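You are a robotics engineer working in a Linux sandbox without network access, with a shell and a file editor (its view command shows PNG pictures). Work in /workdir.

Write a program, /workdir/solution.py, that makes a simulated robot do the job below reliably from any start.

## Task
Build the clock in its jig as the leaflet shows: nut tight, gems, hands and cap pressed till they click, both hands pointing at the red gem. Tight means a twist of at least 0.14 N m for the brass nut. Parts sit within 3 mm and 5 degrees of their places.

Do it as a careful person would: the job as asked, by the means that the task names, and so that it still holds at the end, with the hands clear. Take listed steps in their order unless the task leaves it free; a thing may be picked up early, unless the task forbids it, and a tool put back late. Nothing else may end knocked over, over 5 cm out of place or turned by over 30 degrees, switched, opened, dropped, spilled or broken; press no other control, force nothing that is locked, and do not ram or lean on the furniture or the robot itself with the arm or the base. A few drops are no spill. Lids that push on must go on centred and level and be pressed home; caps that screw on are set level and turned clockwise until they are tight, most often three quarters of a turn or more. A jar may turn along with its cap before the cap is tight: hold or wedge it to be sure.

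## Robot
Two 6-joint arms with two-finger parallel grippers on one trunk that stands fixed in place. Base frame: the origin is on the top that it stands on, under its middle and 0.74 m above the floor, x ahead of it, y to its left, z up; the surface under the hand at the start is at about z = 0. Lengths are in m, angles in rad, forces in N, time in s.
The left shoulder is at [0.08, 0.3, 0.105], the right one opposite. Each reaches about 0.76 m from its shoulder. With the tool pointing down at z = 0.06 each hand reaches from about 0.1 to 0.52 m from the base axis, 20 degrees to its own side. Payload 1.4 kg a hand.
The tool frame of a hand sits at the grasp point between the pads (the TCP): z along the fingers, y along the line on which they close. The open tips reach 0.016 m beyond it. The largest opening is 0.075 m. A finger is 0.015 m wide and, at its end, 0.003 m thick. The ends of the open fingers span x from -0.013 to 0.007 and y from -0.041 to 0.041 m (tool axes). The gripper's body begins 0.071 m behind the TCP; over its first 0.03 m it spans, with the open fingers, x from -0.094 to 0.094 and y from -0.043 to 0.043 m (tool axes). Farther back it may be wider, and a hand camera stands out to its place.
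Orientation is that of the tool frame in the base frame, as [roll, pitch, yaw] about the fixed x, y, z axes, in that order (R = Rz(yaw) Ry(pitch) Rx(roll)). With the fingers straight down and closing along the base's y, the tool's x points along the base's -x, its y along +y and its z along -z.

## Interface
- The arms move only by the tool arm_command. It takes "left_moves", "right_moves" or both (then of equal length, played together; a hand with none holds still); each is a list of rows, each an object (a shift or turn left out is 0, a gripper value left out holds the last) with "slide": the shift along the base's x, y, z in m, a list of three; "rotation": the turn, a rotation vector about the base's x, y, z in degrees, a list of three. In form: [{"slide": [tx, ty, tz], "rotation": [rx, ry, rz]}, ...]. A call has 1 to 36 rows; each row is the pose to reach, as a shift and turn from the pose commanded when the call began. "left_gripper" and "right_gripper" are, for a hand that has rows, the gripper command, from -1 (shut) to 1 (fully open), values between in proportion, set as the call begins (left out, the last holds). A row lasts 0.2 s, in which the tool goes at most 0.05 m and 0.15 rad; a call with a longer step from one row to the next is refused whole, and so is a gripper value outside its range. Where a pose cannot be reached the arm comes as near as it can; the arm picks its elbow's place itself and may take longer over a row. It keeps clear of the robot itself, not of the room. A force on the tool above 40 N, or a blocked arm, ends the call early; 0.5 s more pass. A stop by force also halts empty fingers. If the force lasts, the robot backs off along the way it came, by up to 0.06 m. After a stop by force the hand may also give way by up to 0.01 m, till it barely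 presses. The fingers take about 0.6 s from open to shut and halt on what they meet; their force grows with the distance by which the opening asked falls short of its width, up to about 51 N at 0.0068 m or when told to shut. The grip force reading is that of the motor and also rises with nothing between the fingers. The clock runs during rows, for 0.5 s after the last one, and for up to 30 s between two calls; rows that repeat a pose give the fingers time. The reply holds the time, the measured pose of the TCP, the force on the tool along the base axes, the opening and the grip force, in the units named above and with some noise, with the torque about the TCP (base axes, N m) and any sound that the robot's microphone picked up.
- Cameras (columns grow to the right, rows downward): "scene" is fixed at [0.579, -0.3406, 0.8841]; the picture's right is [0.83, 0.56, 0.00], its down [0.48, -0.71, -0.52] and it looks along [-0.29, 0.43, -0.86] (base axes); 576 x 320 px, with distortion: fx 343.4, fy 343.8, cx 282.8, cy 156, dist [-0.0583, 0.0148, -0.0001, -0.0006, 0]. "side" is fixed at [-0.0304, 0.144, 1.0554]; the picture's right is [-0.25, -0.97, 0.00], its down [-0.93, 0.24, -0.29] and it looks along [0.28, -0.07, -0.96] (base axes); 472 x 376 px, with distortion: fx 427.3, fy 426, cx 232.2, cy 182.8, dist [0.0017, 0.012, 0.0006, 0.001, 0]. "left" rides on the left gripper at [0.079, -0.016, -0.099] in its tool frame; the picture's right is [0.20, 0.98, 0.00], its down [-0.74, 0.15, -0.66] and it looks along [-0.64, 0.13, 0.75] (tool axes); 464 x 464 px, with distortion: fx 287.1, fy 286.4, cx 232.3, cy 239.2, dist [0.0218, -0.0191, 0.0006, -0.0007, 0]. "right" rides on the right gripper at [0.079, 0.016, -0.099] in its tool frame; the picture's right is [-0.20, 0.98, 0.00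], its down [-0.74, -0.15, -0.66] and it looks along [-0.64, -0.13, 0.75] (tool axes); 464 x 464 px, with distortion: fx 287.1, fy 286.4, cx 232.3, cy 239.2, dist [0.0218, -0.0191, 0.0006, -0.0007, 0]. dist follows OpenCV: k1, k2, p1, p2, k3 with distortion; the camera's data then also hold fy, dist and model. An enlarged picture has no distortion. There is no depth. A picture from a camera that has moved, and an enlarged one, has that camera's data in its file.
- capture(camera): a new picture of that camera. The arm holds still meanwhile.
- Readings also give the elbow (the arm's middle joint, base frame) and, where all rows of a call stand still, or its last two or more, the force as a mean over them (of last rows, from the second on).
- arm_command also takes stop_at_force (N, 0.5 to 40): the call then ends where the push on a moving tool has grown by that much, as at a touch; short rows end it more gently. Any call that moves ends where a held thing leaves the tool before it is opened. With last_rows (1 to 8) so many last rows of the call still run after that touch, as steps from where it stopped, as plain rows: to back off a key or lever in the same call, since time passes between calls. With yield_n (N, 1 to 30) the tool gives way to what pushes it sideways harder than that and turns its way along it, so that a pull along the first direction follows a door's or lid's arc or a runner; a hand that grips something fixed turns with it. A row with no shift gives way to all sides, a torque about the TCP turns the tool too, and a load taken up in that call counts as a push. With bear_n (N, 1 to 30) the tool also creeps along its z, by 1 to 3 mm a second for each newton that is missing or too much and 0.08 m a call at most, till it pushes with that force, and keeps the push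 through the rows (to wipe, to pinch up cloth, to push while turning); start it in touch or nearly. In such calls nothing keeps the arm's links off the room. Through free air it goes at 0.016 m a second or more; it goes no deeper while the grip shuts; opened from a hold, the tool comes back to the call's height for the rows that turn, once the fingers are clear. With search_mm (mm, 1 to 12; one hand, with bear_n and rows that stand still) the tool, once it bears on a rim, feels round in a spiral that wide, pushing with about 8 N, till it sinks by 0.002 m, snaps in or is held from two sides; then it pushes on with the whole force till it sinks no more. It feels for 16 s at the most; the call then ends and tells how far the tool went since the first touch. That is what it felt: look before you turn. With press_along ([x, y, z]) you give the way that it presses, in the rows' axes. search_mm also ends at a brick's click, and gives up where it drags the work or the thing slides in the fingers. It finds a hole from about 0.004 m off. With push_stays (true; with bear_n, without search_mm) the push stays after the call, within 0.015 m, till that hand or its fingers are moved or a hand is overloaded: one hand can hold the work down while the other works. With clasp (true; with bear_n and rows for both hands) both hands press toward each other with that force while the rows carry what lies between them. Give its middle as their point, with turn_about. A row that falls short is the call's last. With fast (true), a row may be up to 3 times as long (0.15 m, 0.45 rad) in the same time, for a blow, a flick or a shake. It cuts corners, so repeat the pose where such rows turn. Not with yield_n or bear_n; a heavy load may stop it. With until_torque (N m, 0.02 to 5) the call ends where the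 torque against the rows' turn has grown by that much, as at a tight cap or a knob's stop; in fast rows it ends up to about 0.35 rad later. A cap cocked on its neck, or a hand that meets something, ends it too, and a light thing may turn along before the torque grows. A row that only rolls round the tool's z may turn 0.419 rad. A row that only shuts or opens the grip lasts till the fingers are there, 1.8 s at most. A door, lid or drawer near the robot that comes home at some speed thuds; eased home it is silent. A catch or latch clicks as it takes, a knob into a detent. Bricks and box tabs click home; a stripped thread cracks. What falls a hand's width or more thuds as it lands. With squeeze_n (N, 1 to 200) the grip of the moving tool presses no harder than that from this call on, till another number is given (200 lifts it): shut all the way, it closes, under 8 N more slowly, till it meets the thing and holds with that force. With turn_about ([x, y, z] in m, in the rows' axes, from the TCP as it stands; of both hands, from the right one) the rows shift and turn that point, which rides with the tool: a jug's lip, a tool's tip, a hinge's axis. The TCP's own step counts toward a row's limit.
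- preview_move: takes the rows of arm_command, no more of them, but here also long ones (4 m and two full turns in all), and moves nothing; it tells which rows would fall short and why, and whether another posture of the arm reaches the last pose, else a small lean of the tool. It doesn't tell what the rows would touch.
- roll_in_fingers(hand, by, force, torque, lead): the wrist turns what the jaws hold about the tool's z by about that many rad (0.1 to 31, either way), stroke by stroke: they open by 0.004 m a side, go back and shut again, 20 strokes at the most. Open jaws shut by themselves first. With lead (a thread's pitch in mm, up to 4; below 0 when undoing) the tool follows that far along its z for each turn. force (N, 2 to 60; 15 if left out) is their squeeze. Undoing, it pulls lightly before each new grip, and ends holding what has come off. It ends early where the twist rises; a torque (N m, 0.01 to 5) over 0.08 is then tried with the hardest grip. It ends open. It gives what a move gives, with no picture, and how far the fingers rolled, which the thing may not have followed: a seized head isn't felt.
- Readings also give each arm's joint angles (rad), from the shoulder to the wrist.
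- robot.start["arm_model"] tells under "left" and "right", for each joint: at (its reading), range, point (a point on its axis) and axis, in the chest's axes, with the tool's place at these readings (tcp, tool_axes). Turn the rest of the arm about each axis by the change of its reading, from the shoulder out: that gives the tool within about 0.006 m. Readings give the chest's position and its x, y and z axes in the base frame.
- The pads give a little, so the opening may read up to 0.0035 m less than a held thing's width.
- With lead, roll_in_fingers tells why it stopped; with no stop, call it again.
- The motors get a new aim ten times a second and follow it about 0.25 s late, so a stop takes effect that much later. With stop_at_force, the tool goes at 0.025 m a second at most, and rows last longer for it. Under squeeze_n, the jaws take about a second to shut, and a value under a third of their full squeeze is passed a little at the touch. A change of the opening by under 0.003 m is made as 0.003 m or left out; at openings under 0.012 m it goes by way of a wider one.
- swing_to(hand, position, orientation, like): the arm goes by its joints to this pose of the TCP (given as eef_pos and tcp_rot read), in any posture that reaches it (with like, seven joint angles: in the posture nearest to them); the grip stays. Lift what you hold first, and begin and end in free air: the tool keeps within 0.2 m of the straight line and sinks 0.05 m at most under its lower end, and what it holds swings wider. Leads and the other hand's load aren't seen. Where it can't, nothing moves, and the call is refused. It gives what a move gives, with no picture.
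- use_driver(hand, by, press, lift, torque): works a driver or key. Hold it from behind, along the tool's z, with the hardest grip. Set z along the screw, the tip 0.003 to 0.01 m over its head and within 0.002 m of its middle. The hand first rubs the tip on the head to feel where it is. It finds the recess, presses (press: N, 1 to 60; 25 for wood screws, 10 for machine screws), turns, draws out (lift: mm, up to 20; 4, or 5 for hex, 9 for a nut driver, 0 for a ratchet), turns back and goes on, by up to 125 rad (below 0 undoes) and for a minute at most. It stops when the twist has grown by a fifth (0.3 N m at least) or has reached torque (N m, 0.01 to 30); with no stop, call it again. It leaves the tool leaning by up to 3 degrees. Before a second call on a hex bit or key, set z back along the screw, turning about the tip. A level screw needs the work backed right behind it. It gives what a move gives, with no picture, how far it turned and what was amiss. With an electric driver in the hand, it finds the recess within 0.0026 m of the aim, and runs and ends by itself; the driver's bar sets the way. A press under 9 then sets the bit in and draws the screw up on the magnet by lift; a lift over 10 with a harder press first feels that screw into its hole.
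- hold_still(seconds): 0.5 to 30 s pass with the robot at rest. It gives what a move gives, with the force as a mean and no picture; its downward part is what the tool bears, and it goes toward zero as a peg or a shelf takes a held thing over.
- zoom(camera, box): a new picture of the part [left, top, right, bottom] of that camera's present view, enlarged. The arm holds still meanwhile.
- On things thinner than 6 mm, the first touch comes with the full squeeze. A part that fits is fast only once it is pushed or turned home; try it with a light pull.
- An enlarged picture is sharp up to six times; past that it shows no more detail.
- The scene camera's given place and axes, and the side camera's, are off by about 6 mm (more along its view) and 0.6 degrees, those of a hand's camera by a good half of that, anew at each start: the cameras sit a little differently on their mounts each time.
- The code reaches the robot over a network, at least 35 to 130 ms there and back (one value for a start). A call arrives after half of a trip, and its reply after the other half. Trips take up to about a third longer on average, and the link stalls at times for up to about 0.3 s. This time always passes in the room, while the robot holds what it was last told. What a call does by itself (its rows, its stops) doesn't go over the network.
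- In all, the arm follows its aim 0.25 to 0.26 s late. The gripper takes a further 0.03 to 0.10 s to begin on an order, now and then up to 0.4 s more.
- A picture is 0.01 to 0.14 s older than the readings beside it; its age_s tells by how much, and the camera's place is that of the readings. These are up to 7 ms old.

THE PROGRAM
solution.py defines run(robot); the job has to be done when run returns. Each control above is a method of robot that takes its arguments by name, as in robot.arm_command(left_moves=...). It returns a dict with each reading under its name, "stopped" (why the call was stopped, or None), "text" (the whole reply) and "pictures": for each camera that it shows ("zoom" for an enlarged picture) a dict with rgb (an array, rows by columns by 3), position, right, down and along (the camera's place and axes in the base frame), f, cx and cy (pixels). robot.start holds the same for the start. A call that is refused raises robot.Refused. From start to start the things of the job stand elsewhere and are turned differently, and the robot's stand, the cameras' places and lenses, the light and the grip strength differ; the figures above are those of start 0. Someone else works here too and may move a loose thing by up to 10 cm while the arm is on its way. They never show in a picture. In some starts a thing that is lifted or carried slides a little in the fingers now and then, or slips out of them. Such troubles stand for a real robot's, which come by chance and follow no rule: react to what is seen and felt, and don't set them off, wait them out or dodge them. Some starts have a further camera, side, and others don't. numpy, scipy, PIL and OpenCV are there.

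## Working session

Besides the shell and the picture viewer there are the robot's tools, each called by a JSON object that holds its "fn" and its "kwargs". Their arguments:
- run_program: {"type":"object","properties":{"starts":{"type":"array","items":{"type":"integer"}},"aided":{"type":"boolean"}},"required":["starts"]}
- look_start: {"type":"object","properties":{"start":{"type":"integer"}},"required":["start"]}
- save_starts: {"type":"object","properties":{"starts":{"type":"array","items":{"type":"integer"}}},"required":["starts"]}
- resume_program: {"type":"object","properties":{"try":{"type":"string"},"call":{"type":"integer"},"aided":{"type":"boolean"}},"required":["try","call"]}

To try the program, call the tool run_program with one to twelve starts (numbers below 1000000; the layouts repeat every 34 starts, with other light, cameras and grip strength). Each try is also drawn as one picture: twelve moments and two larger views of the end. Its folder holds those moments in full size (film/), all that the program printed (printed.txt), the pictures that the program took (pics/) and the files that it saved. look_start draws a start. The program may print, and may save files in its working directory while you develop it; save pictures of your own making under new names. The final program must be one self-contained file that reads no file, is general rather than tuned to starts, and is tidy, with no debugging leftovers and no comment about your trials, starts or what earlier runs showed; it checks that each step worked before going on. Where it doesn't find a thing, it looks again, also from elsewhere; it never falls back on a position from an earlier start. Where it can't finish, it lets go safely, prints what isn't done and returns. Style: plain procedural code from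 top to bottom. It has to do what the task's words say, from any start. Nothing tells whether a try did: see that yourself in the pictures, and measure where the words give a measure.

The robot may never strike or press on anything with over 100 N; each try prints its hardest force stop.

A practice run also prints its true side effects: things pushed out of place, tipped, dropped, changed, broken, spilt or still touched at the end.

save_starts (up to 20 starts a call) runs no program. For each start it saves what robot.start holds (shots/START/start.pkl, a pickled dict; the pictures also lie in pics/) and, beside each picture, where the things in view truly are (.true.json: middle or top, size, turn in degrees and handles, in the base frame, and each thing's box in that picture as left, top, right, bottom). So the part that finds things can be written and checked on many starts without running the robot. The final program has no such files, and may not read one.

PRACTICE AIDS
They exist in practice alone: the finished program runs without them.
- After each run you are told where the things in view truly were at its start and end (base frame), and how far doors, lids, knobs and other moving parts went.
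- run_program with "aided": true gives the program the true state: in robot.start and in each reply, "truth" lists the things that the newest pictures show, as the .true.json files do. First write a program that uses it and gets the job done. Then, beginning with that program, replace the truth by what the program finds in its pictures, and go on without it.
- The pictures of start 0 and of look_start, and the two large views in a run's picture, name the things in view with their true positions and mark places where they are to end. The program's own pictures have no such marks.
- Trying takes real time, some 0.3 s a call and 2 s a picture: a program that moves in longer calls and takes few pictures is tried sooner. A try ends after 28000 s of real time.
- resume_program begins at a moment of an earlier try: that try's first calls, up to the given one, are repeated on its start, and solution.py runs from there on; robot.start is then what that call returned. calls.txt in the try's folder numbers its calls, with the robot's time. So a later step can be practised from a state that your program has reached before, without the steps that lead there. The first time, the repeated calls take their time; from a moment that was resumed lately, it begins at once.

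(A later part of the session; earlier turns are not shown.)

```bash
cd /workdir && cat src/50_search* src/60_plan* src/70_handle*
```

```text
# ---------------------------------------------------------------- looking round

surveyed = []
fallen = set()


def look_from_above(hand, point, aside=0.0):
    """A view of the point, or None where the arm doesn't get to one."""
    T = viewpoint(hand, point, room_around(things), aside=aside)
    if T is None:
        return None
    park(partner(hand))
    try:
        travel(hand, T)
    except Trouble as trouble:
        print(f"looking round: {trouble}")
        log("TROUBLE", "looking", trouble)
        rise(hand, 0.03)
        return None
    return take(hand)


def search(kinds, near, seen=(), within=1.0, spacing=0.31):
    """Looks over the table, nearest to a point first, till one more thing of these kinds is noted."""
    spots = [0.28, the("base").T[1, 3], 0] + grid([0.24, 0.44, 0], 0.04)
    spots[:, 2] = height_at(floor_map(), spots)
    spots = spots[(spots[:, 2] < 0.05) & (np.linalg.norm((spots - near)[:, :2], axis=1) < within)]
    views, known = list(seen), len(loose(*kinds))
    while len(loose(*kinds)) == known:
        for view in views:
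            sight = spots - view.eye
            spots = spots[~(in_sight(view, spots, 8 * MM) & (np.linalg.norm(sight, axis=1) < spacing) & (unit(sight) @ view.T[:3, 2] > 0.8))]
        if not len(spots):
            return False
        spots = spots[np.argsort(np.linalg.norm((spots - near)[:, :2], axis=1))]
        spot, spots = spots[0], spots[1:]
        hand = min(HANDS, key=lambda hand: abs(np.linalg.norm(spot - ARM_BASE[hand]) - 0.25))
        views = list(filter(None, [look_from_above(hand, spot)]))
        for kind in set(kinds) & set(LARGE):
            find_large(views, kind, LEVEL)
        find_small(views, set(kinds) & fallen)
        log("search", kinds, spot / MM, len(views), [(thing.kind, where(thing.T)) for thing in loose(*kinds)])
    return True


def survey():
    """Calibrates both arms and their cameras, and notes where everything lies."""
    for hand in HANDS:
        mount_given[hand] = inverse(read_pose[hand]) @ camera_pose(robot.start["pictures"][hand])
        first = view_of(hand, robot.start["pictures"][hand])
        lenses[hand] = Record(K=first.K, dist=first.dist, size=np.array(first.rgb.shape[1::-1]))
        follow(hand, [shifted(tool(hand), [-0.03, 0, 0.15 - tool(hand)[2, 3]])], gap=FULL_GAP)
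    views = []
    for hand, bearings in (("right", (-10, 30, 70)), ("left", (-70, -30, 10, 50))):
        for bearing in np.array(bearings) * DEG:
            travel(hand, pose(hand_turn(bearing, 3 * DEG), placed(level(ARM_BASE[hand], bearing), [0.21, 0, 0.175])))
            views.append(take(hand))
        own = views[-len(bearings):]
        learn_colour_cast(own)
        find_fingers([refreshed(view) for view in own])
        if hand == "right":
            park(hand)
    for kind in ("base", "tray", "dial"):
        find_large([refreshed(view) for view in views], kind, ROUGH)
    base = the("base").T[:3, 3]
    dial = the("dial").T[:3, 3] if all_of("dial") else base + [0.04, 0.27, 0.03]
    tray = the("tray").T[:3, 3] + TRAY_TOP * UP if all_of("tray") else base + [-0.04, -0.23, 0]
    board = base + [0.12, -0.24, BOARD_TOP]
    for hand, point, aside in (("left", dial, 50), ("left", dial, -40), ("left", base + BASE_TOP * UP, 50), ("left", base + BASE_TOP * UP, -50),
                               ("left", tray, 0), ("left", board, 0), ("right", base + BASE_TOP * UP, 0), ("right", tray, -50),
                               ("right", tray, 50), ("right", board, 0), ("right", board + [-0.09, -0.13, 0], 0)):
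        views += filter(None, [look_from_above(hand, point, aside * DEG)])
    take_bearings(views, (0.03, 6 * MM))
    for kind, near in (("dial", dial), ("tray", tray), ("board", board)):
        if not all_of(kind):
            find_large(views[7:], kind, LEVEL)
    take_bearings(views, (3 * MM,))
    for kind, near in (("dial", dial), ("tray", tray), ("board", board)):
        if not all_of(kind):
            search([kind], near)
    the("base").fixed = True
    find_small(views)
    log("survey", [(thing.kind, where(thing.T)) for thing in things])
    surveyed.extend(views)


# ---------------------------------------------------------------- choosing grasps

# Width between the pads, and how high over the part's underside the finger tips end, in mm; the squeeze in N.
GRIPS = {"movement": (8, 19, 200), "rubber washer": (24, -2.5, 7), "steel washer": (22, -2.5, 20), "nut": (22, 1, 200),
         "hour hand": (14, 2.4, 200), "minute hand": (14, 2.4, 200), "cap": (13, 2.2, 200), **dict.fromkeys(GEMS, (16, 2.3, 200))}
HOVER = 0.022
BLADE_IN_SIGHT = {"left": 5, "right": -5}  # degrees from straight ahead at which the camera sees a blade between the fingers


def width_of(kind):
    return GRIPS[kind][0] * MM


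def open_gap(kind, spare=9):
    return width_of(kind) + (spare + 5 * (kind == "movement")) * MM


def grasp(kind, azimuth, lean, higher):
    """A pose of the tool in the part's frame."""
    R = hand_turn(azimuth, lean)
    across, depth = 0.0, 3.5 * MM
    if abs(lean) < 38 * DEG:
        across = np.clip(8 * np.sin(lean), -3, 3) * MM
        depth = (waist(kind)[2] - GRIPS[kind][1] * MM - (6.25 * MM - abs(across)) * abs(np.sin(lean))) / np.cos(lean)
    return pose(R, waist(kind) - R @ [0.25 * MM + across, 0, 0.016 - depth + higher])


def strain(hand, T, rise, margin):
    """How awkward it is to hold T and to rise from it; infinite where the joints have less than margin left."""
    (q, low), (_, high) = joints_for(hand, T), joints_for(hand, shifted(T, rise * UP))
    room = min(low, high)
    reach = np.linalg.norm((T[:3, 3] - ARM_BASE[hand])[:2])
    return np.inf if room < margin else 2 * max(0.3 - room, 0) + 0.06 * abs(q[5]) + 0.15 * abs(q[4]) + 7 * max(reach - 0.44, 0)


def ways_to_pick(thing, room):
    """Yields the grasps that can be reached, the easiest first."""
    kind, T = thing.kind, thing.T
    if kind not in POINTED:
        T = pose(turn(UP * np.arctan2(T[1, 2], T[0, 2])) @ turn([0, tilt_of(T), 0]), T[:3, 3])
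    ways = []
    for azimuth in (-15, -5, 5, 15, 165, 180, 195) if "hand" in kind else range(0, 360, 15):
        for lean in range(-180, 180, 5):
            R = T[:3, :3] @ hand_turn(azimuth * DEG, lean * DEG)
            if R[2, 2] < -np.cos(41 * DEG) and abs(R[2, 1]) < 0.2:
                G = T @ grasp(kind, azimuth * DEG, lean * DEG, 0)
                for hand in HANDS:
                    cost = strain(hand, G, HOVER, 0.06) + abs(lean) * DEG + 0.3 * np.arccos(-R[2, 2]) + 3 * abs(R[2, 1])
                    if "hand" in kind:
                        cost += abs(lean) * DEG + 1.5 * abs(np.sin((azimuth + BLADE_IN_SIGHT[hand]) * DEG))
                    if np.linalg.norm((tool(hand) - G)[:3, 3]) < 0.05:
                        cost += 0.4 * np.linalg.norm(difference(tool(hand), G)[:3]) - 0.4
                    cost += 0.5 * sum(pick.hand == hand and np.linalg.norm(difference(pick.T, G) * [1, 1, 1, 20, 20, 20]) < 0.5 for pick in thing.tried)
                    ways += [(cost + 0.4 * higher + 0.04 * (15 - spare), hand, azimuth, lean, higher, spare)
                             for higher in (0, 1, 2) for spare in (15, 9, 6) if cost < np.inf]
    for cost, hand, azimuth, lean, higher, spare in sorted(ways):
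        G = T @ grasp(kind, azimuth * DEG, lean * DEG, higher * MM)
        if fits(room, G, open_gap(kind, spare)):
            yield Record(cost=cost, hand=hand, T=G, gap=open_gap(kind, spare), inside=inverse(G) @ T, lean=lean * DEG,
                         key=(hand, lean, azimuth * (kind in POINTED)))


def way_to_set(hand, kind, inside, step, room, margin):
    """The easiest pose of the tool that puts the held part in one of the step's free seats, or None."""
    ways = []
    for seat in step.seats:
        for spin in [0] if kind in POINTED else range(0, 360, 10):
            spun = seat @ level((0, 0, 0), spin * DEG)
            T = step.host.T @ spun @ inverse(inside)
            ways.append(Record(cost=strain(hand, T, step.entry + 0.012, margin), seat=seat, spun=spun, T=T))
    for way in sorted(ways, key=lambda way: way.cost):
        if way.cost < np.inf and fits(room, shifted(way.T, (step.drop + 4 * MM) * UP), open_gap(kind)):
            return way
    return None


def free_spots(thing):
    """Free places on the table that both arms reach, the best first."""
    spots = [0.29, 0.0, 0] + grid([0.15, 0.3, 0], 0.01)
    spots = spots[height_at(height_map(all_but(thing), 0.04), spots) == 0]
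    left, right = (np.linalg.norm(spots - ARM_BASE[hand], axis=1) for hand in HANDS)
    spots, chosen = spots[np.argsort(np.maximum(left, right - 0.04) + np.maximum(0.18 - spots[:, 0], 0))], []
    for spot in spots:
        if len(chosen) < 6 and all(np.linalg.norm(spot - rest) > 0.04 for rest in chosen):
            chosen.append(spot)
    return chosen[thing.laid % 3:] or chosen


def way_to_lay(hand, kind, inside, spots, room, margin):
    """A pose of the tool that lays the held part on the table, as upright as can be and handy for the left arm."""
    ways = []
    for rank, spot in enumerate(spots):
        for heading in bearing_of(hand, spot) + np.arange(-105, 106, 15) * DEG:
            for lean in np.arange(-30, 31, 5) * DEG:
                R = hand_turn(heading, lean) @ inside[:3, :3]
                cost = 2 * tilt_of(R) + 0.3 * abs(lean) + 0.04 * rank
                if kind in POINTED:
                    cost += 8 * tilt_of(R) + 0.6 * abs(wrap(yaw_of(R) - bearing_of("left", spot)))
                ways.append((cost, spot, R))
    best = None
    for cost, spot, R in sorted(ways, key=lambda way: way[0]):
        if best and cost > best.cost:
            break
        T = by_waist(kind, R, spot + UP * waist_height(kind, R, 0.0)) @ inverse(inside)
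        cost += strain(hand, T, HOVER, margin)
        clear = height_at(room.wide, placed(T @ inside, corners_of(kind))).max() == 0
        if cost < (best.cost if best else np.inf) and clear and fits(room, shifted(T, (3 if "washer" in kind else 1) * MM * UP), open_gap(kind)):
            best = Record(cost=cost, T=T)
    return best


def plan(thing, step):
    """A grasp that takes the part straight to a seat, else one that lays it handier on the table, else None."""
    room = room_around(all_but(thing))
    picks, best, endings = [], None, {}
    for pick in ways_to_pick(thing, room):
        if best and pick.cost > best.total:
            break
        picks.append(pick)
        if abs(pick.lean) < 33 * DEG and thing.kind != "gem":
            if pick.key not in endings:
                endings[pick.key] = way_to_set(pick.hand, thing.kind, pick.inside, step, room, 0.08)
            pick.total, pick.direct = pick.cost + (endings[pick.key].cost if endings[pick.key] else np.inf), True
            if pick.total < (best.total if best else np.inf):
                best = pick
    if best and best.total < 1.6:
        return best
    spots, tried = free_spots(thing), set()
    for pick in picks:
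        if pick.key not in tried and len(tried) < 6:
            tried.add(pick.key)
            laying = way_to_lay(pick.hand, thing.kind, pick.inside, spots, room, 0.06)
            if laying and 1.0 + 0.5 * (pick.cost + laying.cost) < (best.total if best else np.inf):
                best = Record(**{**vars(pick), "total": 1.0 + 0.5 * (pick.cost + laying.cost), "direct": False})
    return best


# ---------------------------------------------------------------- picking up and laying down

STILL = [np.zeros(6)]
holding = {hand: None for hand in HANDS}


def gap_of(hand):
    return reading[hand + "_finger_gap"]


def set_gap(hand, gap, squeeze=200):
    return command(hand, STILL * 3, gap=gap, squeeze_n=squeeze)


def span_of(kind):
    """The middle of the part in its own frame, and how far it reaches from there."""
    corners = corners_of(kind)
    middle = (corners.min(0) + corners.max(0)) / 2
    return middle, np.linalg.norm(corners - middle, axis=1).max()


def inspect(hand, thing):
    """Takes a close look at a resting part. Returns whether it is there."""
    (middle, span), floors = span_of(thing.kind), floor_map()
    for reach in (0.013, 0.026):
        view = close_up(hand, placed(thing.T, middle), span + reach + 0.003)
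        for kind in dict.fromkeys([thing.kind, *GEMS] if thing.kind in GEMS else [thing.kind]):
            found = locate(view, kind, ways_to_rest(view, kind, centre(thing), floors, thing.T), reach, floors)
            if found and found.kind == "gem":
                found.kind = thing.kind
            if found and found.kind not in (kind, thing.kind):
                found = locate(view, found.kind, ways_to_rest(view, found.kind, centre(found), floors), 0.004, floors)
            twins = [twin for twin in all_but(thing) if found and twin.kind in GEMS and np.linalg.norm(centre(twin) - centre(found)) < 0.011]
            if found and found.quality > 0.4 and not any(twin.fixed for twin in twins):
                log("inspect", hand, found.kind, found.T, "q", found.quality, "s", found.score, "moved", (centre(found) - centre(thing)) / MM, "sunk", found.sunk / MM)
                trim[hand] += found.sunk
                thing.T, thing.kind = shifted(found.T, found.sunk * UP), found.kind
                for twin in twins:
                    forget(twin)
                return True
        log("inspect failed", thing.kind, found and (found.quality, found.score))
    return False


def look_for(thing, within):
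    """Looks round the place where a part has gone from."""
    forget(thing)
    search([thing.kind, "gem"] if thing.kind in GEMS else [thing.kind], centre(thing), within=within)


def look_for_fallen(thing):
    fallen.update([thing.kind, "gem"] if thing.kind in GEMS else [thing.kind])
    look_for(thing, 0.15)


def reach_for(hand, T):
    miss = difference(T, tool(hand))
    if np.linalg.norm(miss[3:]) > 0.015 or np.linalg.norm(miss[:3]) > 12 * DEG:
        park(partner(hand))
        travel(hand, T, holding[hand])
    settle(hand, T, 4 * MM, 4 * MM)


def shut_on(hand, kind):
    """Shuts gently, so that a part that is met badly doesn't shoot off, and then with the part's squeeze. Returns whether it is gripped."""
    hardest = GRIPS[kind][2]
    for squeeze in sorted({7, hardest}):
        set_gap(hand, 0.0, squeeze)
        log("gap", kind, squeeze, gap_of(hand) / MM)
        if not (-3.8 if squeeze == hardest else -2.4) * MM < gap_of(hand) - width_of(kind) < 1.5 * MM:
            return False
    return True


def pick_up(thing, pick, step):
    """Grips and lifts the part. Returns how it is held, or None where it isn't as it was thought to be."""
    kind = thing.kind
    for _ in range(4):
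        hand = pick.hand
        log("plan", kind, thing.T, hand, pick.T, "lean", pick.lean / DEG, "direct", pick.direct, pick.total, "gap", pick.gap / MM)
        if opening[hand] != pick.gap:
            set_gap(hand, pick.gap)
        reach_for(hand, shifted(pick.T, HOVER * UP))
        if not inspect(hand, thing):
            false_sightings.append(centre(thing))
            look_for(thing, 0.12)
            return None
        pick = plan(thing, step)
        if thing.kind != kind or pick is None:
            return None
        miss = difference(shifted(pick.T, HOVER * UP), tool(hand))
        if pick.hand == hand and np.linalg.norm(miss[3:]) < 9 * MM and np.linalg.norm(miss[:3]) < 12 * DEG:
            break
    else:
        return None
    if opening[hand] != pick.gap:
        set_gap(hand, pick.gap)
    settle(hand, shifted(pick.T, 0.012 * UP), 2 * MM, 5 * MM)
    arrived = settle(hand, pick.T, 1.6 * MM, 0.9 * MM)
    inside = inverse(tool(hand)) @ thing.T
    log("arrived", arrived, dm(difference(pick.T, tool(hand))))
    if not (arrived and shut_on(hand, kind)):
        set_gap(hand, pick.gap)
        rise(hand, HOVER)
        return None
    squared = turn_onto(inside[:3, 2], inside[:3, 2] * [1, 0, 1]) @ inside[:3, :3]
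    holding[hand] = Record(hand=hand, thing=thing, direct=pick.direct, inside=by_waist(kind, squared, placed(inside, waist(kind)) * [1, 0, 1]))
    rise(hand, HOVER)
    shown = gem_colour(check_grip(holding[hand]), thing.T) if kind in GEMS else kind
    if shown not in (kind, "gem"):
        log("COLOUR", kind, shown)
        thing.kind, holding[hand].direct = shown, False
    return holding[hand]


def still_held(held):
    return gap_of(held.hand) > width_of(held.thing.kind) - 4.5 * MM


def check_grip(held):
    """Looks how the part sits in the fingers now, and returns that view."""
    hand, kind = held.hand, held.thing.kind
    if not still_held(held):
        raise Trouble(f"the {kind} slipped out of the fingers")
    middle, span = span_of(kind)
    view = close_up(hand, placed(tool(hand) @ held.inside, middle), span + 0.008)
    expected = view.tool @ by_waist(kind, held.inside[:3, :3], placed(held.inside, waist(kind)) * [1, 0, 1])
    slack = [1 * DEG, 3 * DEG, 5 * DEG if kind in POINTED else 1 * DEG, 1.5 * MM, 0.15 * MM, 2 * MM]
    found = fit_small(view, kind, expected, slack, 1.2 * MM, view.tool[:3, :3])
    if found.quality < 0.5 or np.linalg.norm(centre(found) - placed(expected, waist(kind))) > 1.5 * MM:
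        starts = [by_waist(kind, turn(view.tool[:3, 1] * tip * DEG) @ expected[:3, :3], placed(expected, waist(kind)) + view.tool[:3, :3] @ [x * MM, 0, z * MM])
                  for tip, x, z in ((0, -2.5, 0), (0, 2.5, 0), (0, 0, 2.5), (0, 0, -2.5), (-10, 0, 0), (10, 0, 0), (-22, 0, 0), (22, 0, 0))]
        starts += [T for _, T in overlay(view, kind, [expected] + starts[4:], 6 * MM)[:2]]
        others = [fit_small(view, kind, T, slack, 1.5 * MM, view.tool[:3, :3], expected) for T in starts]
        found = max([found] + others, key=lambda found: found.quality + 0.2 * found.score - 12 * np.linalg.norm(centre(found) - placed(expected, waist(kind))))
    log("in hand", kind, "q", found.quality, "s", found.score, dm(difference(inverse(view.tool) @ found.T, held.inside)), placed(inverse(view.tool) @ found.T, waist(kind)) / MM)
    if found.quality > 0.35:
        held.inside = inverse(view.tool) @ found.T
    held.thing.T = view.tool @ held.inside
    return view


def let_go(held, height=HOVER):
    held.thing.T = tool(held.hand) @ held.inside
    holding[held.hand] = None
    set_gap(held.hand, open_gap(held.thing.kind))
    rise(held.hand, height)


def lay_down(held):
    """Lays the part on the table."""
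    hand, thing = held.hand, held.thing
    room = room_around(all_but(thing))
    way = way_to_lay(hand, thing.kind, held.inside, free_spots(thing), room, 0.02)
    if way is None:
        raise Trouble(f"there is no room to lay the {thing.kind} down")
    log("lay", way.T, way.T @ held.inside)
    thing.laid += 1
    reach_for(hand, shifted(way.T, HOVER * UP))
    check_grip(held)
    lowest = min(clearance(room.fine, placed(way.T, points)) for points in (placed(held.inside, corners_of(thing.kind)), gripper_points(width_of(thing.kind))[0]))
    settle(hand, shifted(way.T, (1 * MM - lowest) * UP), 4 * MM, 1 * MM)
    let_go(held)
    if not inspect(hand, thing):
        look_for(thing, 0.12)


def find_another(kinds):
    """Searches the table. Where that shows nothing, the part may have been taken for something else, so it starts afresh."""
    near = the("base").T[:3, 3] + [-0.12, -0.05, 0]
    if search(kinds, near, surveyed if "movement" in kinds else ()):
        return
    false_sightings.clear()
    fallen.update(kinds)
    things[:] = [thing for thing in things if thing.fixed or thing.kind not in SMALL]
    if not search(kinds, near, spacing=0.26):
        raise Trouble(f"no {kinds[0]} was found")


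def fetch(kind, step):
    """Finds a part of this kind and takes it so that it can go straight to a seat, laying it over if need be."""
    kinds = [kind, "gem"] if kind in GEMS else [kind]
    for _ in range(8):
        if not loose(*kinds):
            find_another(kinds)
        plans = [(pick, thing) for thing in loose(*kinds) if (pick := plan(thing, step))]
        if not plans:
            raise Trouble(f"the {kind} lies where it cannot be gripped")
        pick, thing = min(plans, key=lambda entry: entry[0].total + 5 * (entry[1].kind != kind))
        try:
            held = pick_up(thing, pick, step)
        finally:
            thing.tried.append(pick)
        if held and held.direct:
            return held
        if held:
            lay_down(held)
    raise Trouble(f"the {kind} could not be gripped")


def recover(keep):
    """After a mishap: lifts the hands, lays down what they hold unless it is to be kept, and looks for what fell."""
    for hand in HANDS:
        held = holding[hand]
        if held and not still_held(held):
            holding[hand], held.thing.T = None, tool(hand) @ held.inside
            set_gap(hand, open_gap(held.thing.kind))
        if tool(hand)[2, 3] < 0.11:
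            rise(hand, 0.03)
        if held and not holding[hand]:
            look_for_fallen(held.thing)
        elif held and not keep:
            lay_down(held)
```

```bash
cd /workdir && cat src/72_install* src/80_nut* src/90_job*
```

```text
# ---------------------------------------------------------------- setting parts in

PUSH, SEARCH, TRIES, OVER_PIN = 28, 6, 5, 0.083
# Ever wider ways over a seat on which a part is rubbed to find its hole, in mm ahead and to the left.
STROKES = ([], [(3.5, 0), (-3.5, 0)], [(3.5, 2), (-3.5, 2), (-3.5, -2), (3.5, -2)])
# The gap between the finger tips for pressing on a part, and the height of its top, in mm.
TOPS = {"rubber washer": (13, 4), "steel washer": (13, 2), "hour hand": (6, 8), "minute hand": (6, 8), "cap": (0, 12), **dict.fromkeys(GEMS, (0, 13.2))}

flaws = []


def move_jig(change):
    for thing in things:
        if thing.fixed:
            thing.T = change @ thing.T


def check_host(hand, host, least=0.2):
    """Takes the place of the base or the dial anew, as this hand's camera sees it from where it is."""
    view, shape = take(hand), SHAPES[host.kind]
    slack = [0.7 * DEG, 0.7 * DEG, 2 * DEG, 4 * MM, 4 * MM, 2.5 * MM]
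    found = fit([view], shape, host.T, slack, 4 * MM)
    if found.quality < 0.5 or np.linalg.norm((found.T - host.T)[:3, 3]) > 3 * MM:
        starts = match(view, shape, [shifted(host.T, z * MM * UP) for z in (-4, 0, 4)], grid([0.014, 0.014, 0], 2 * MM), 2 * MM)
        found = max([found] + [fit([view], shape, T, slack, 2.5 * MM, expected=host.T) for _, T in starts[:2]], key=lambda found: found.quality)
    log("host", host.kind, "q", found.quality, dm(difference(found.T, host.T)))
    if found.quality < least:
        raise Trouble(f"the {hand} camera does not show the {host.kind}")
    if host.fixed:
        move_jig(found.T @ inverse(host.T))
    host.T = found.T


def seat_of(step, height=0.0):
    return step.host.T @ step.spun @ pose(None, UP * height)


def offset_from_seat(held, step):
    return placed(inverse(seat_of(step)), (tool(held.hand) @ held.inside)[:3, 3])


def line_up(held, step):
    """Brings the part right over its seat, looking at both before each move."""
    for _ in range(4):
        check_host(held.hand, step.host)
        check_grip(held)
        if held.thing.kind not in POINTED:
            step.spun = step.spun @ level((0, 0, 0), yaw_of(inverse(seat_of(step)) @ held.thing.T))
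        off, askew = offset_from_seat(held, step), np.linalg.norm(difference(held.thing.T, seat_of(step))[:3])
        log("off", off / MM, askew / DEG)
        lined_up = np.hypot(*off[:2]) < 3.5 * MM and askew < 3 * DEG
        settle(held.hand, seat_of(step, step.entry + (3 if lined_up else 8) * MM) @ inverse(held.inside), (0.9 if lined_up else 1.8) * MM, 2 * MM)
        log("settled", offset_from_seat(held, step) / MM)
        if lined_up:
            return
    raise Trouble(f"the {held.thing.kind} could not be lined up")


def press(hand, force, search=None, rows=10):
    """Bears down, with a search after feeling round for a way in."""
    options = {"search_mm": search} if search else {}
    command(hand, STILL * (4 if search else rows), bear_n=force, press_along=[0, 0, -1], **options)


def sink_to(held, step, height, force):
    """Lets the part down till it bears, feeling for the way if it does so too high."""
    for search in (None, None, SEARCH, None):
        press(held.hand, force, search)
        log("sunk to", offset_from_seat(held, step) / MM, reading[held.hand + "_contact_force"])
        if not still_held(held):
            break
        if offset_from_seat(held, step)[2] < height + 3.5 * MM:
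            return
    raise Trouble(f"the {held.thing.kind} does not go down to its seat")


def clicked():
    return any("snap" in sound or "click" in sound for sound in sounds)


def lower_movement(held, step):
    sink_to(held, step, 0.0, 6)


def lower_washer(held, step):
    """Threads the washer on the shaft as far as the top of the thread, from where it slides down by itself."""
    follow(held.hand, [seat_of(step, step.drop) @ inverse(held.inside)], 0.005)
    check_grip(held)
    log("washer at", offset_from_seat(held, step) / MM)
    if np.hypot(*offset_from_seat(held, step)[:2]) > 4.5 * MM:
        raise Trouble(f"the {held.thing.kind} does not go over the shaft")


def lower_nut(held, step):
    follow(held.hand, [seat_of(step, 0.014) @ inverse(held.inside)], 0.004)
    sink_to(held, step, step.drop, 3)


def rub(held, step, stroke):
    """Slides the part along the stroke and to the middle of its seat, under a light push."""
    ahead = unit(-tool(held.hand)[:3, 0] * [1, 1, 0])
    off = (tool(held.hand) @ held.inside - seat_of(step))[:3, 3] * [1, 1, 0]
    if np.linalg.norm(off) > 7 * MM or not still_held(held):
        raise Trouble(f"the {held.thing.kind} has skidded off its seat")
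    way = [np.eye(4)]
    for x, y in stroke + [(0, 0)] * 3:
        way += between(way[-1], pose(None, (x * ahead + y * np.cross(UP, ahead)) * MM - off), 1.2 * MM, 1)
    command(held.hand, [difference(T, way[0]) for T in way[1:]], bear_n=5, press_along=[0, 0, -1])
    log("rubbed to", offset_from_seat(held, step) / MM, reading[held.hand + "_contact_force"])


def press_in(held, step):
    """Presses the part till it clicks, rubbing it over its seat while it doesn't. One that is in without a click is left there."""
    hand, entered = held.hand, max(step.entry - 3.5 * MM, 7.5 * MM)
    press(hand, 5)
    log("touched at", offset_from_seat(held, step) / MM, reading[hand + "_contact_force"])
    for stroke in STROKES:
        if stroke or np.hypot(*offset_from_seat(held, step)[:2]) > 0.9 * MM:
            rub(held, step, stroke)
        if not clicked() and offset_from_seat(held, step)[2] < entered:
            press(hand, PUSH)
            log("pressed to", offset_from_seat(held, step) / MM, reading[hand + "_contact_force"])
            press(hand, 1, rows=5)
            log("relaxed to", offset_from_seat(held, step) / MM, reading[hand + "_contact_force"])
        if clicked():
            return
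    check_host(hand, step.host)
    check_grip(held)
    log("no click at", offset_from_seat(held, step) / MM)
    on_pin = step.entry > 0.01 and offset_from_seat(held, step)[2] < entered
    if np.linalg.norm(offset_from_seat(held, step) / ([3 * MM, 3 * MM, 1] if on_pin else [1.7 * MM, 1.7 * MM, 5 * MM])) > 1:
        rise(hand, 5 * MM)
        if not clicked():
            raise Trouble(f"the {held.thing.kind} does not find its way in")
        press(hand, 1)


def press_on_top(held, step, force):
    """Pushes the part down with the finger tips, which straddle the shaft where that stands out."""
    hand, (gap, top) = held.hand, TOPS[held.thing.kind]
    R = tool(hand)[:3, :3]
    lowest = [np.clip(-60 * R[2, 0], -5, 5) * MM, 0, 0.016]
    set_gap(hand, gap * MM)
    for height, allowed in ((0.018, 2 * MM), (0.008, 0.8 * MM)):
        settle(hand, pose(R, seat_of(step, top * MM + height)[:3, 3] - R @ lowest), allowed, 2 * MM)
    press(hand, force)
    log("pressed on top", placed(inverse(seat_of(step)), placed(tool(hand), lowest)) / MM, reading[hand + "_contact_force"])
    press(hand, 1, rows=5)
    rise(hand, 0.03)
    set_gap(hand, open_gap(held.thing.kind))


def lie_on_seat(held, step):
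    """Looks how the part lies, in the frame of its seat. None where it isn't about on the seat."""
    hand, kind = held.hand, held.thing.kind
    check_host(hand, step.host)
    view = close_up(hand, seat_of(step)[:3, 3], span_of(kind)[1] + 0.02)
    starts = [seat_of(step, height) for height in (0, 4 * MM)]
    if "hand" in kind:
        turned = [seat_of(step, height * MM) @ level((0, 0, 0), yaw * DEG) for height in (0, 4, 8) for yaw in range(0, 360, 8)]
        starts += [T for _, T in trace(view, kind, turned, 1.6 * MM)[:4]]
    found = max((fit_small(view, kind, T, [5 * DEG] * 3 + [2 * MM, 2 * MM, 3 * MM], 2 * MM) for T in starts), key=lambda found: found.quality)
    lies = inverse(seat_of(step)) @ found.T
    log("lies", kind, lies, found.quality, found.score)
    return lies if found.quality > 0.45 and np.hypot(*lies[:2, 3]) < 4 * MM else None


def lies_home(held, step):
    lies = lie_on_seat(held, step)
    return lies is not None and abs(lies[2, 3]) < 5.5 * MM and tilt_of(lies) < 6 * DEG


def washer_is_down(held, step):
    if lies_home(held, step):
        return True
    press_on_top(held, step, 3)
    return lies_home(held, step)


def nut_is_on(held, step):
    """Feels for the nut on the thread."""
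    hand = held.hand
    settle(hand, seat_of(step, step.drop) @ inverse(held.inside), 2 * MM, 2 * MM)
    set_gap(hand, 0.0, 10)
    there = still_held(held)
    set_gap(hand, open_gap("nut"))
    rise(hand, 0.035)
    return there


def has_clicked(held, step):
    for _ in range(2):
        if not clicked() and lies_home(held, step):
            press_on_top(held, step, PUSH)
    log("placed", lies_home(held, step))
    return clicked()


def turn_on_shaft(held, step, lies):
    """Pinches the hub of a clock hand above its blade and turns it toward its place."""
    hand, R = held.hand, held.inside[:3, :3].T
    grip = pose(R, [0, 0, max(lies[2, 3], 0) + 4.2 * MM] - R @ [0, 0, 0.016])
    first, last = (seat_of(step) @ level((0, 0, 0), np.clip(share * yaw_of(lies), -0.5, 0.5)) @ grip for share in (0.5, -0.5))
    set_gap(hand, open_gap(held.thing.kind))
    settle(hand, shifted(first, 0.012 * UP), 1.5 * MM, 3 * MM)
    settle(hand, first, 1 * MM, 0.9 * MM)
    set_gap(hand, 0.0, 15)
    follow(hand, [last])
    set_gap(hand, open_gap(held.thing.kind))
    rise(hand, 0.03)


def points_at_twelve(held, step):
    """Turns a clock hand that has not clicked yet to the red gem and presses it. After the click it no longer turns."""
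    for tries in range(5):
        set_gap(held.hand, 0.05)
        lies = lie_on_seat(held, step)
        if clicked() and lies is not None and abs(yaw_of(lies)) > 5 * DEG:
            flaws.append(f"aiming the {held.thing.kind} at the red gem")
        if clicked() or lies is None:
            break
        if abs(yaw_of(lies)) > (2.5 + 0.5 * tries) * DEG:
            turn_on_shaft(held, step, lies)
        else:
            press_on_top(held, step, PUSH)
    return clicked()


def set_in(held, step):
    """Takes the part to its seat, lets go and checks it. One that slips out over the seat may have dropped into it."""
    hand, thing = held.hand, held.thing
    way = way_to_set(hand, thing.kind, held.inside, step, room_around(all_but(thing)), 0.01)
    if way is None:
        raise Trouble(f"the {thing.kind} cannot reach its seat as it is held")
    step.spun = way.spun
    sounds.clear()
    reach_for(hand, shifted(way.T, (step.entry + 0.010) * UP))
    try:
        line_up(held, step)
        step.lower(held, step)
    except Trouble as trouble:
        log("TROUBLE in set_in", trouble, still_held(held))
        if still_held(held) and not clicked():
            raise
    let_go(held, max(OVER_PIN - placed(tool(hand), 0.016 * UP)[2], 0.0))
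    thing.T = step.host.T @ way.seat
    if not step.is_home(held, step):
        look_for_fallen(thing)
        raise Trouble(f"the {thing.kind} is not home")
    thing.T, thing.fixed = step.host.T @ way.seat, True


def install(kind, step):
    """Sets a part of this kind in a free seat of the step, and tries again where that fails."""
    for attempt in range(TRIES):
        try:
            if attempt:
                recover(keep=attempt % 2 == 1)
            return set_in(holding["left"] or holding["right"] or fetch(kind, step), step)
        except Trouble as trouble:
            print(f"{kind}: {trouble}")
            log("TROUBLE", kind, trouble)
    raise Trouble(f"the {kind} could not be set in")


# ---------------------------------------------------------------- the nut

NUT_GAP, SNUG, TIGHT = 0.036, 0.1, 0.22


def over_nut(angle, height=0.0):
    axis = placed(the("dial").T, [0, 0, 0.0245 + height])
    return pose(hand_turn(bearing_of("left", axis) + angle * DEG), axis)


def nut_stroke(snug):
    """Turns the nut on by one stroke of the wrist. Returns the degrees turned, and whether the twist stopped it."""
    def present_angle():
        return wrap(yaw_of(inverse(over_nut(0)) @ tool("left"))) / -DEG

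    first, last, pace = (80, -40, 5) if snug else (105, -105, 7)
    follow("left", [over_nut(a) for a in np.linspace(present_angle(), first, 2 + int(abs(first - present_angle()) / 20))], fast=True)
    settle("left", over_nut(first), 1.5 * MM, 2 * MM)
    set_gap("left", 0.0, 200 if snug else 20)
    if not -4 * MM < gap_of("left") - width_of("nut") < 2 * MM:
        raise Trouble("the nut is not between the fingers")
    reply = follow("left", [over_nut(a) for a in np.arange(first - pace, last - 1, -pace)], until_torque=TIGHT if snug else SNUG)
    turned = first - present_angle()
    log("nut turned", turned, reply["stopped"], reading["left_contact_force"], reading["left_wrist_torque"])
    set_gap("left", NUT_GAP)
    return turned, "torque" in str(reply["stopped"])


def tighten_nut():
    """Runs the nut down stroke by stroke, and once it is snug turns it on with the hardest grip till it is tight."""
    total, snug, in_place = 0.0, False, False
    set_gap("left", NUT_GAP)
    for _ in range(22):
        try:
            if not in_place:
                reach_for("left", over_nut(0, 0.035))
                check_host("left", the("dial"))
                settle("left", over_nut(0, 0.022), 1.5 * MM, 4 * MM)
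                follow("left", [over_nut(0)], 0.008)
            turned, stopped = nut_stroke(snug)
        except Trouble as trouble:
            print(f"nut: {trouble}")
            log("TROUBLE", "nut", trouble)
            set_gap("left", NUT_GAP)
            rise("left", 0.035)
            in_place = False
            continue
        total, in_place = total + turned, True
        if snug and stopped and total > 4 * 360:
            rise("left", 0.04)
            return
        snug = stopped
    raise Trouble("the nut does not get tight")


# ---------------------------------------------------------------- the job

GEM_HOURS = {"red gem": (12,), "blue gem": (3, 6, 9), "green gem": (1, 4, 7, 10), "pink gem": (2, 5, 8, 11)}
JOB = ["movement", "rubber washer", "dial", "steel washer", "nut",
       *[kind for kind, hours in GEM_HOURS.items() for _ in hours], "hour hand", "minute hand", "cap"]
# On what a part goes, how it is lowered and checked, and in mm: how high its seat is on that, how far over the seat it enters, and is let go.
SEATS = {
    "movement": ("base", lower_movement, lies_home, 20, 20, 0),
    "rubber washer": ("base", lower_washer, washer_is_down, 36, 39, 21),
    "steel washer": ("dial", lower_washer, washer_is_down, 4, 31, 13),
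    "nut": ("dial", lower_nut, nut_is_on, 6, 29, 6),
    **dict.fromkeys(GEM_HOURS, ("dial", press_in, has_clicked, 4, 4, 0)),
    "hour hand": ("dial", press_in, points_at_twelve, 14, 20.5, 0),
    "minute hand": ("dial", press_in, points_at_twelve, 22, 12.5, 0),
    "cap": ("dial", press_in, has_clicked, 30, 4.5, 0),
}


def step_for(kind):
    host, lower, is_home, height, entry, drop = SEATS[kind]
    places = [turn(-UP * hour * np.pi / 6) @ [GEM_RING, 0, 0] for hour in GEM_HOURS[kind]] if kind in GEM_HOURS else [np.zeros(3)]
    seats = [level(place + height * MM * UP) for place in places]
    taken = [thing.T[:3, 3] for thing in all_of(kind) if thing.fixed]
    seats = [seat for seat in seats if all(np.linalg.norm((the(host).T @ seat)[:3, 3] - place) > 0.01 for place in taken)]
    return Record(host=the(host), seats=seats, entry=entry * MM, drop=drop * MM, lower=lower, is_home=is_home)


def do(item):
    if item == "dial":
        fit_dial()
    else:
        install(item, step_for(item))
    if item == "nut":
        checkpoint("nut on")
        tighten_nut()


def clear_hands():
    """Lays down what is still held and takes both hands away from the clock."""
    for hand in sorted(HANDS, key=lambda hand: (holding[hand] is None, hand == "left")):
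        try:
            if tool(hand)[2, 3] < 0.1:
                rise(hand, 0.04)
            if holding[hand] and still_held(holding[hand]):
                lay_down(holding[hand])
            park(hand)
        except Trouble as trouble:
            print(f"{hand} hand: {trouble}")


def run(given):
    global robot
    robot = given
    take_readings(robot.start)
    left_to_do = list(JOB)
    try:
        survey()
        checkpoint("survey")
        while left_to_do:
            do(left_to_do[0])
            checkpoint(left_to_do[0])
            left_to_do.pop(0)
    except Trouble as trouble:
        print(f"Stopped, because {trouble}.")
        log("STOPPED", trouble)
    clear_hands()
    print("Not done: " + ", ".join(flaws + left_to_do) if flaws + left_to_do else "The clock is built.")
```

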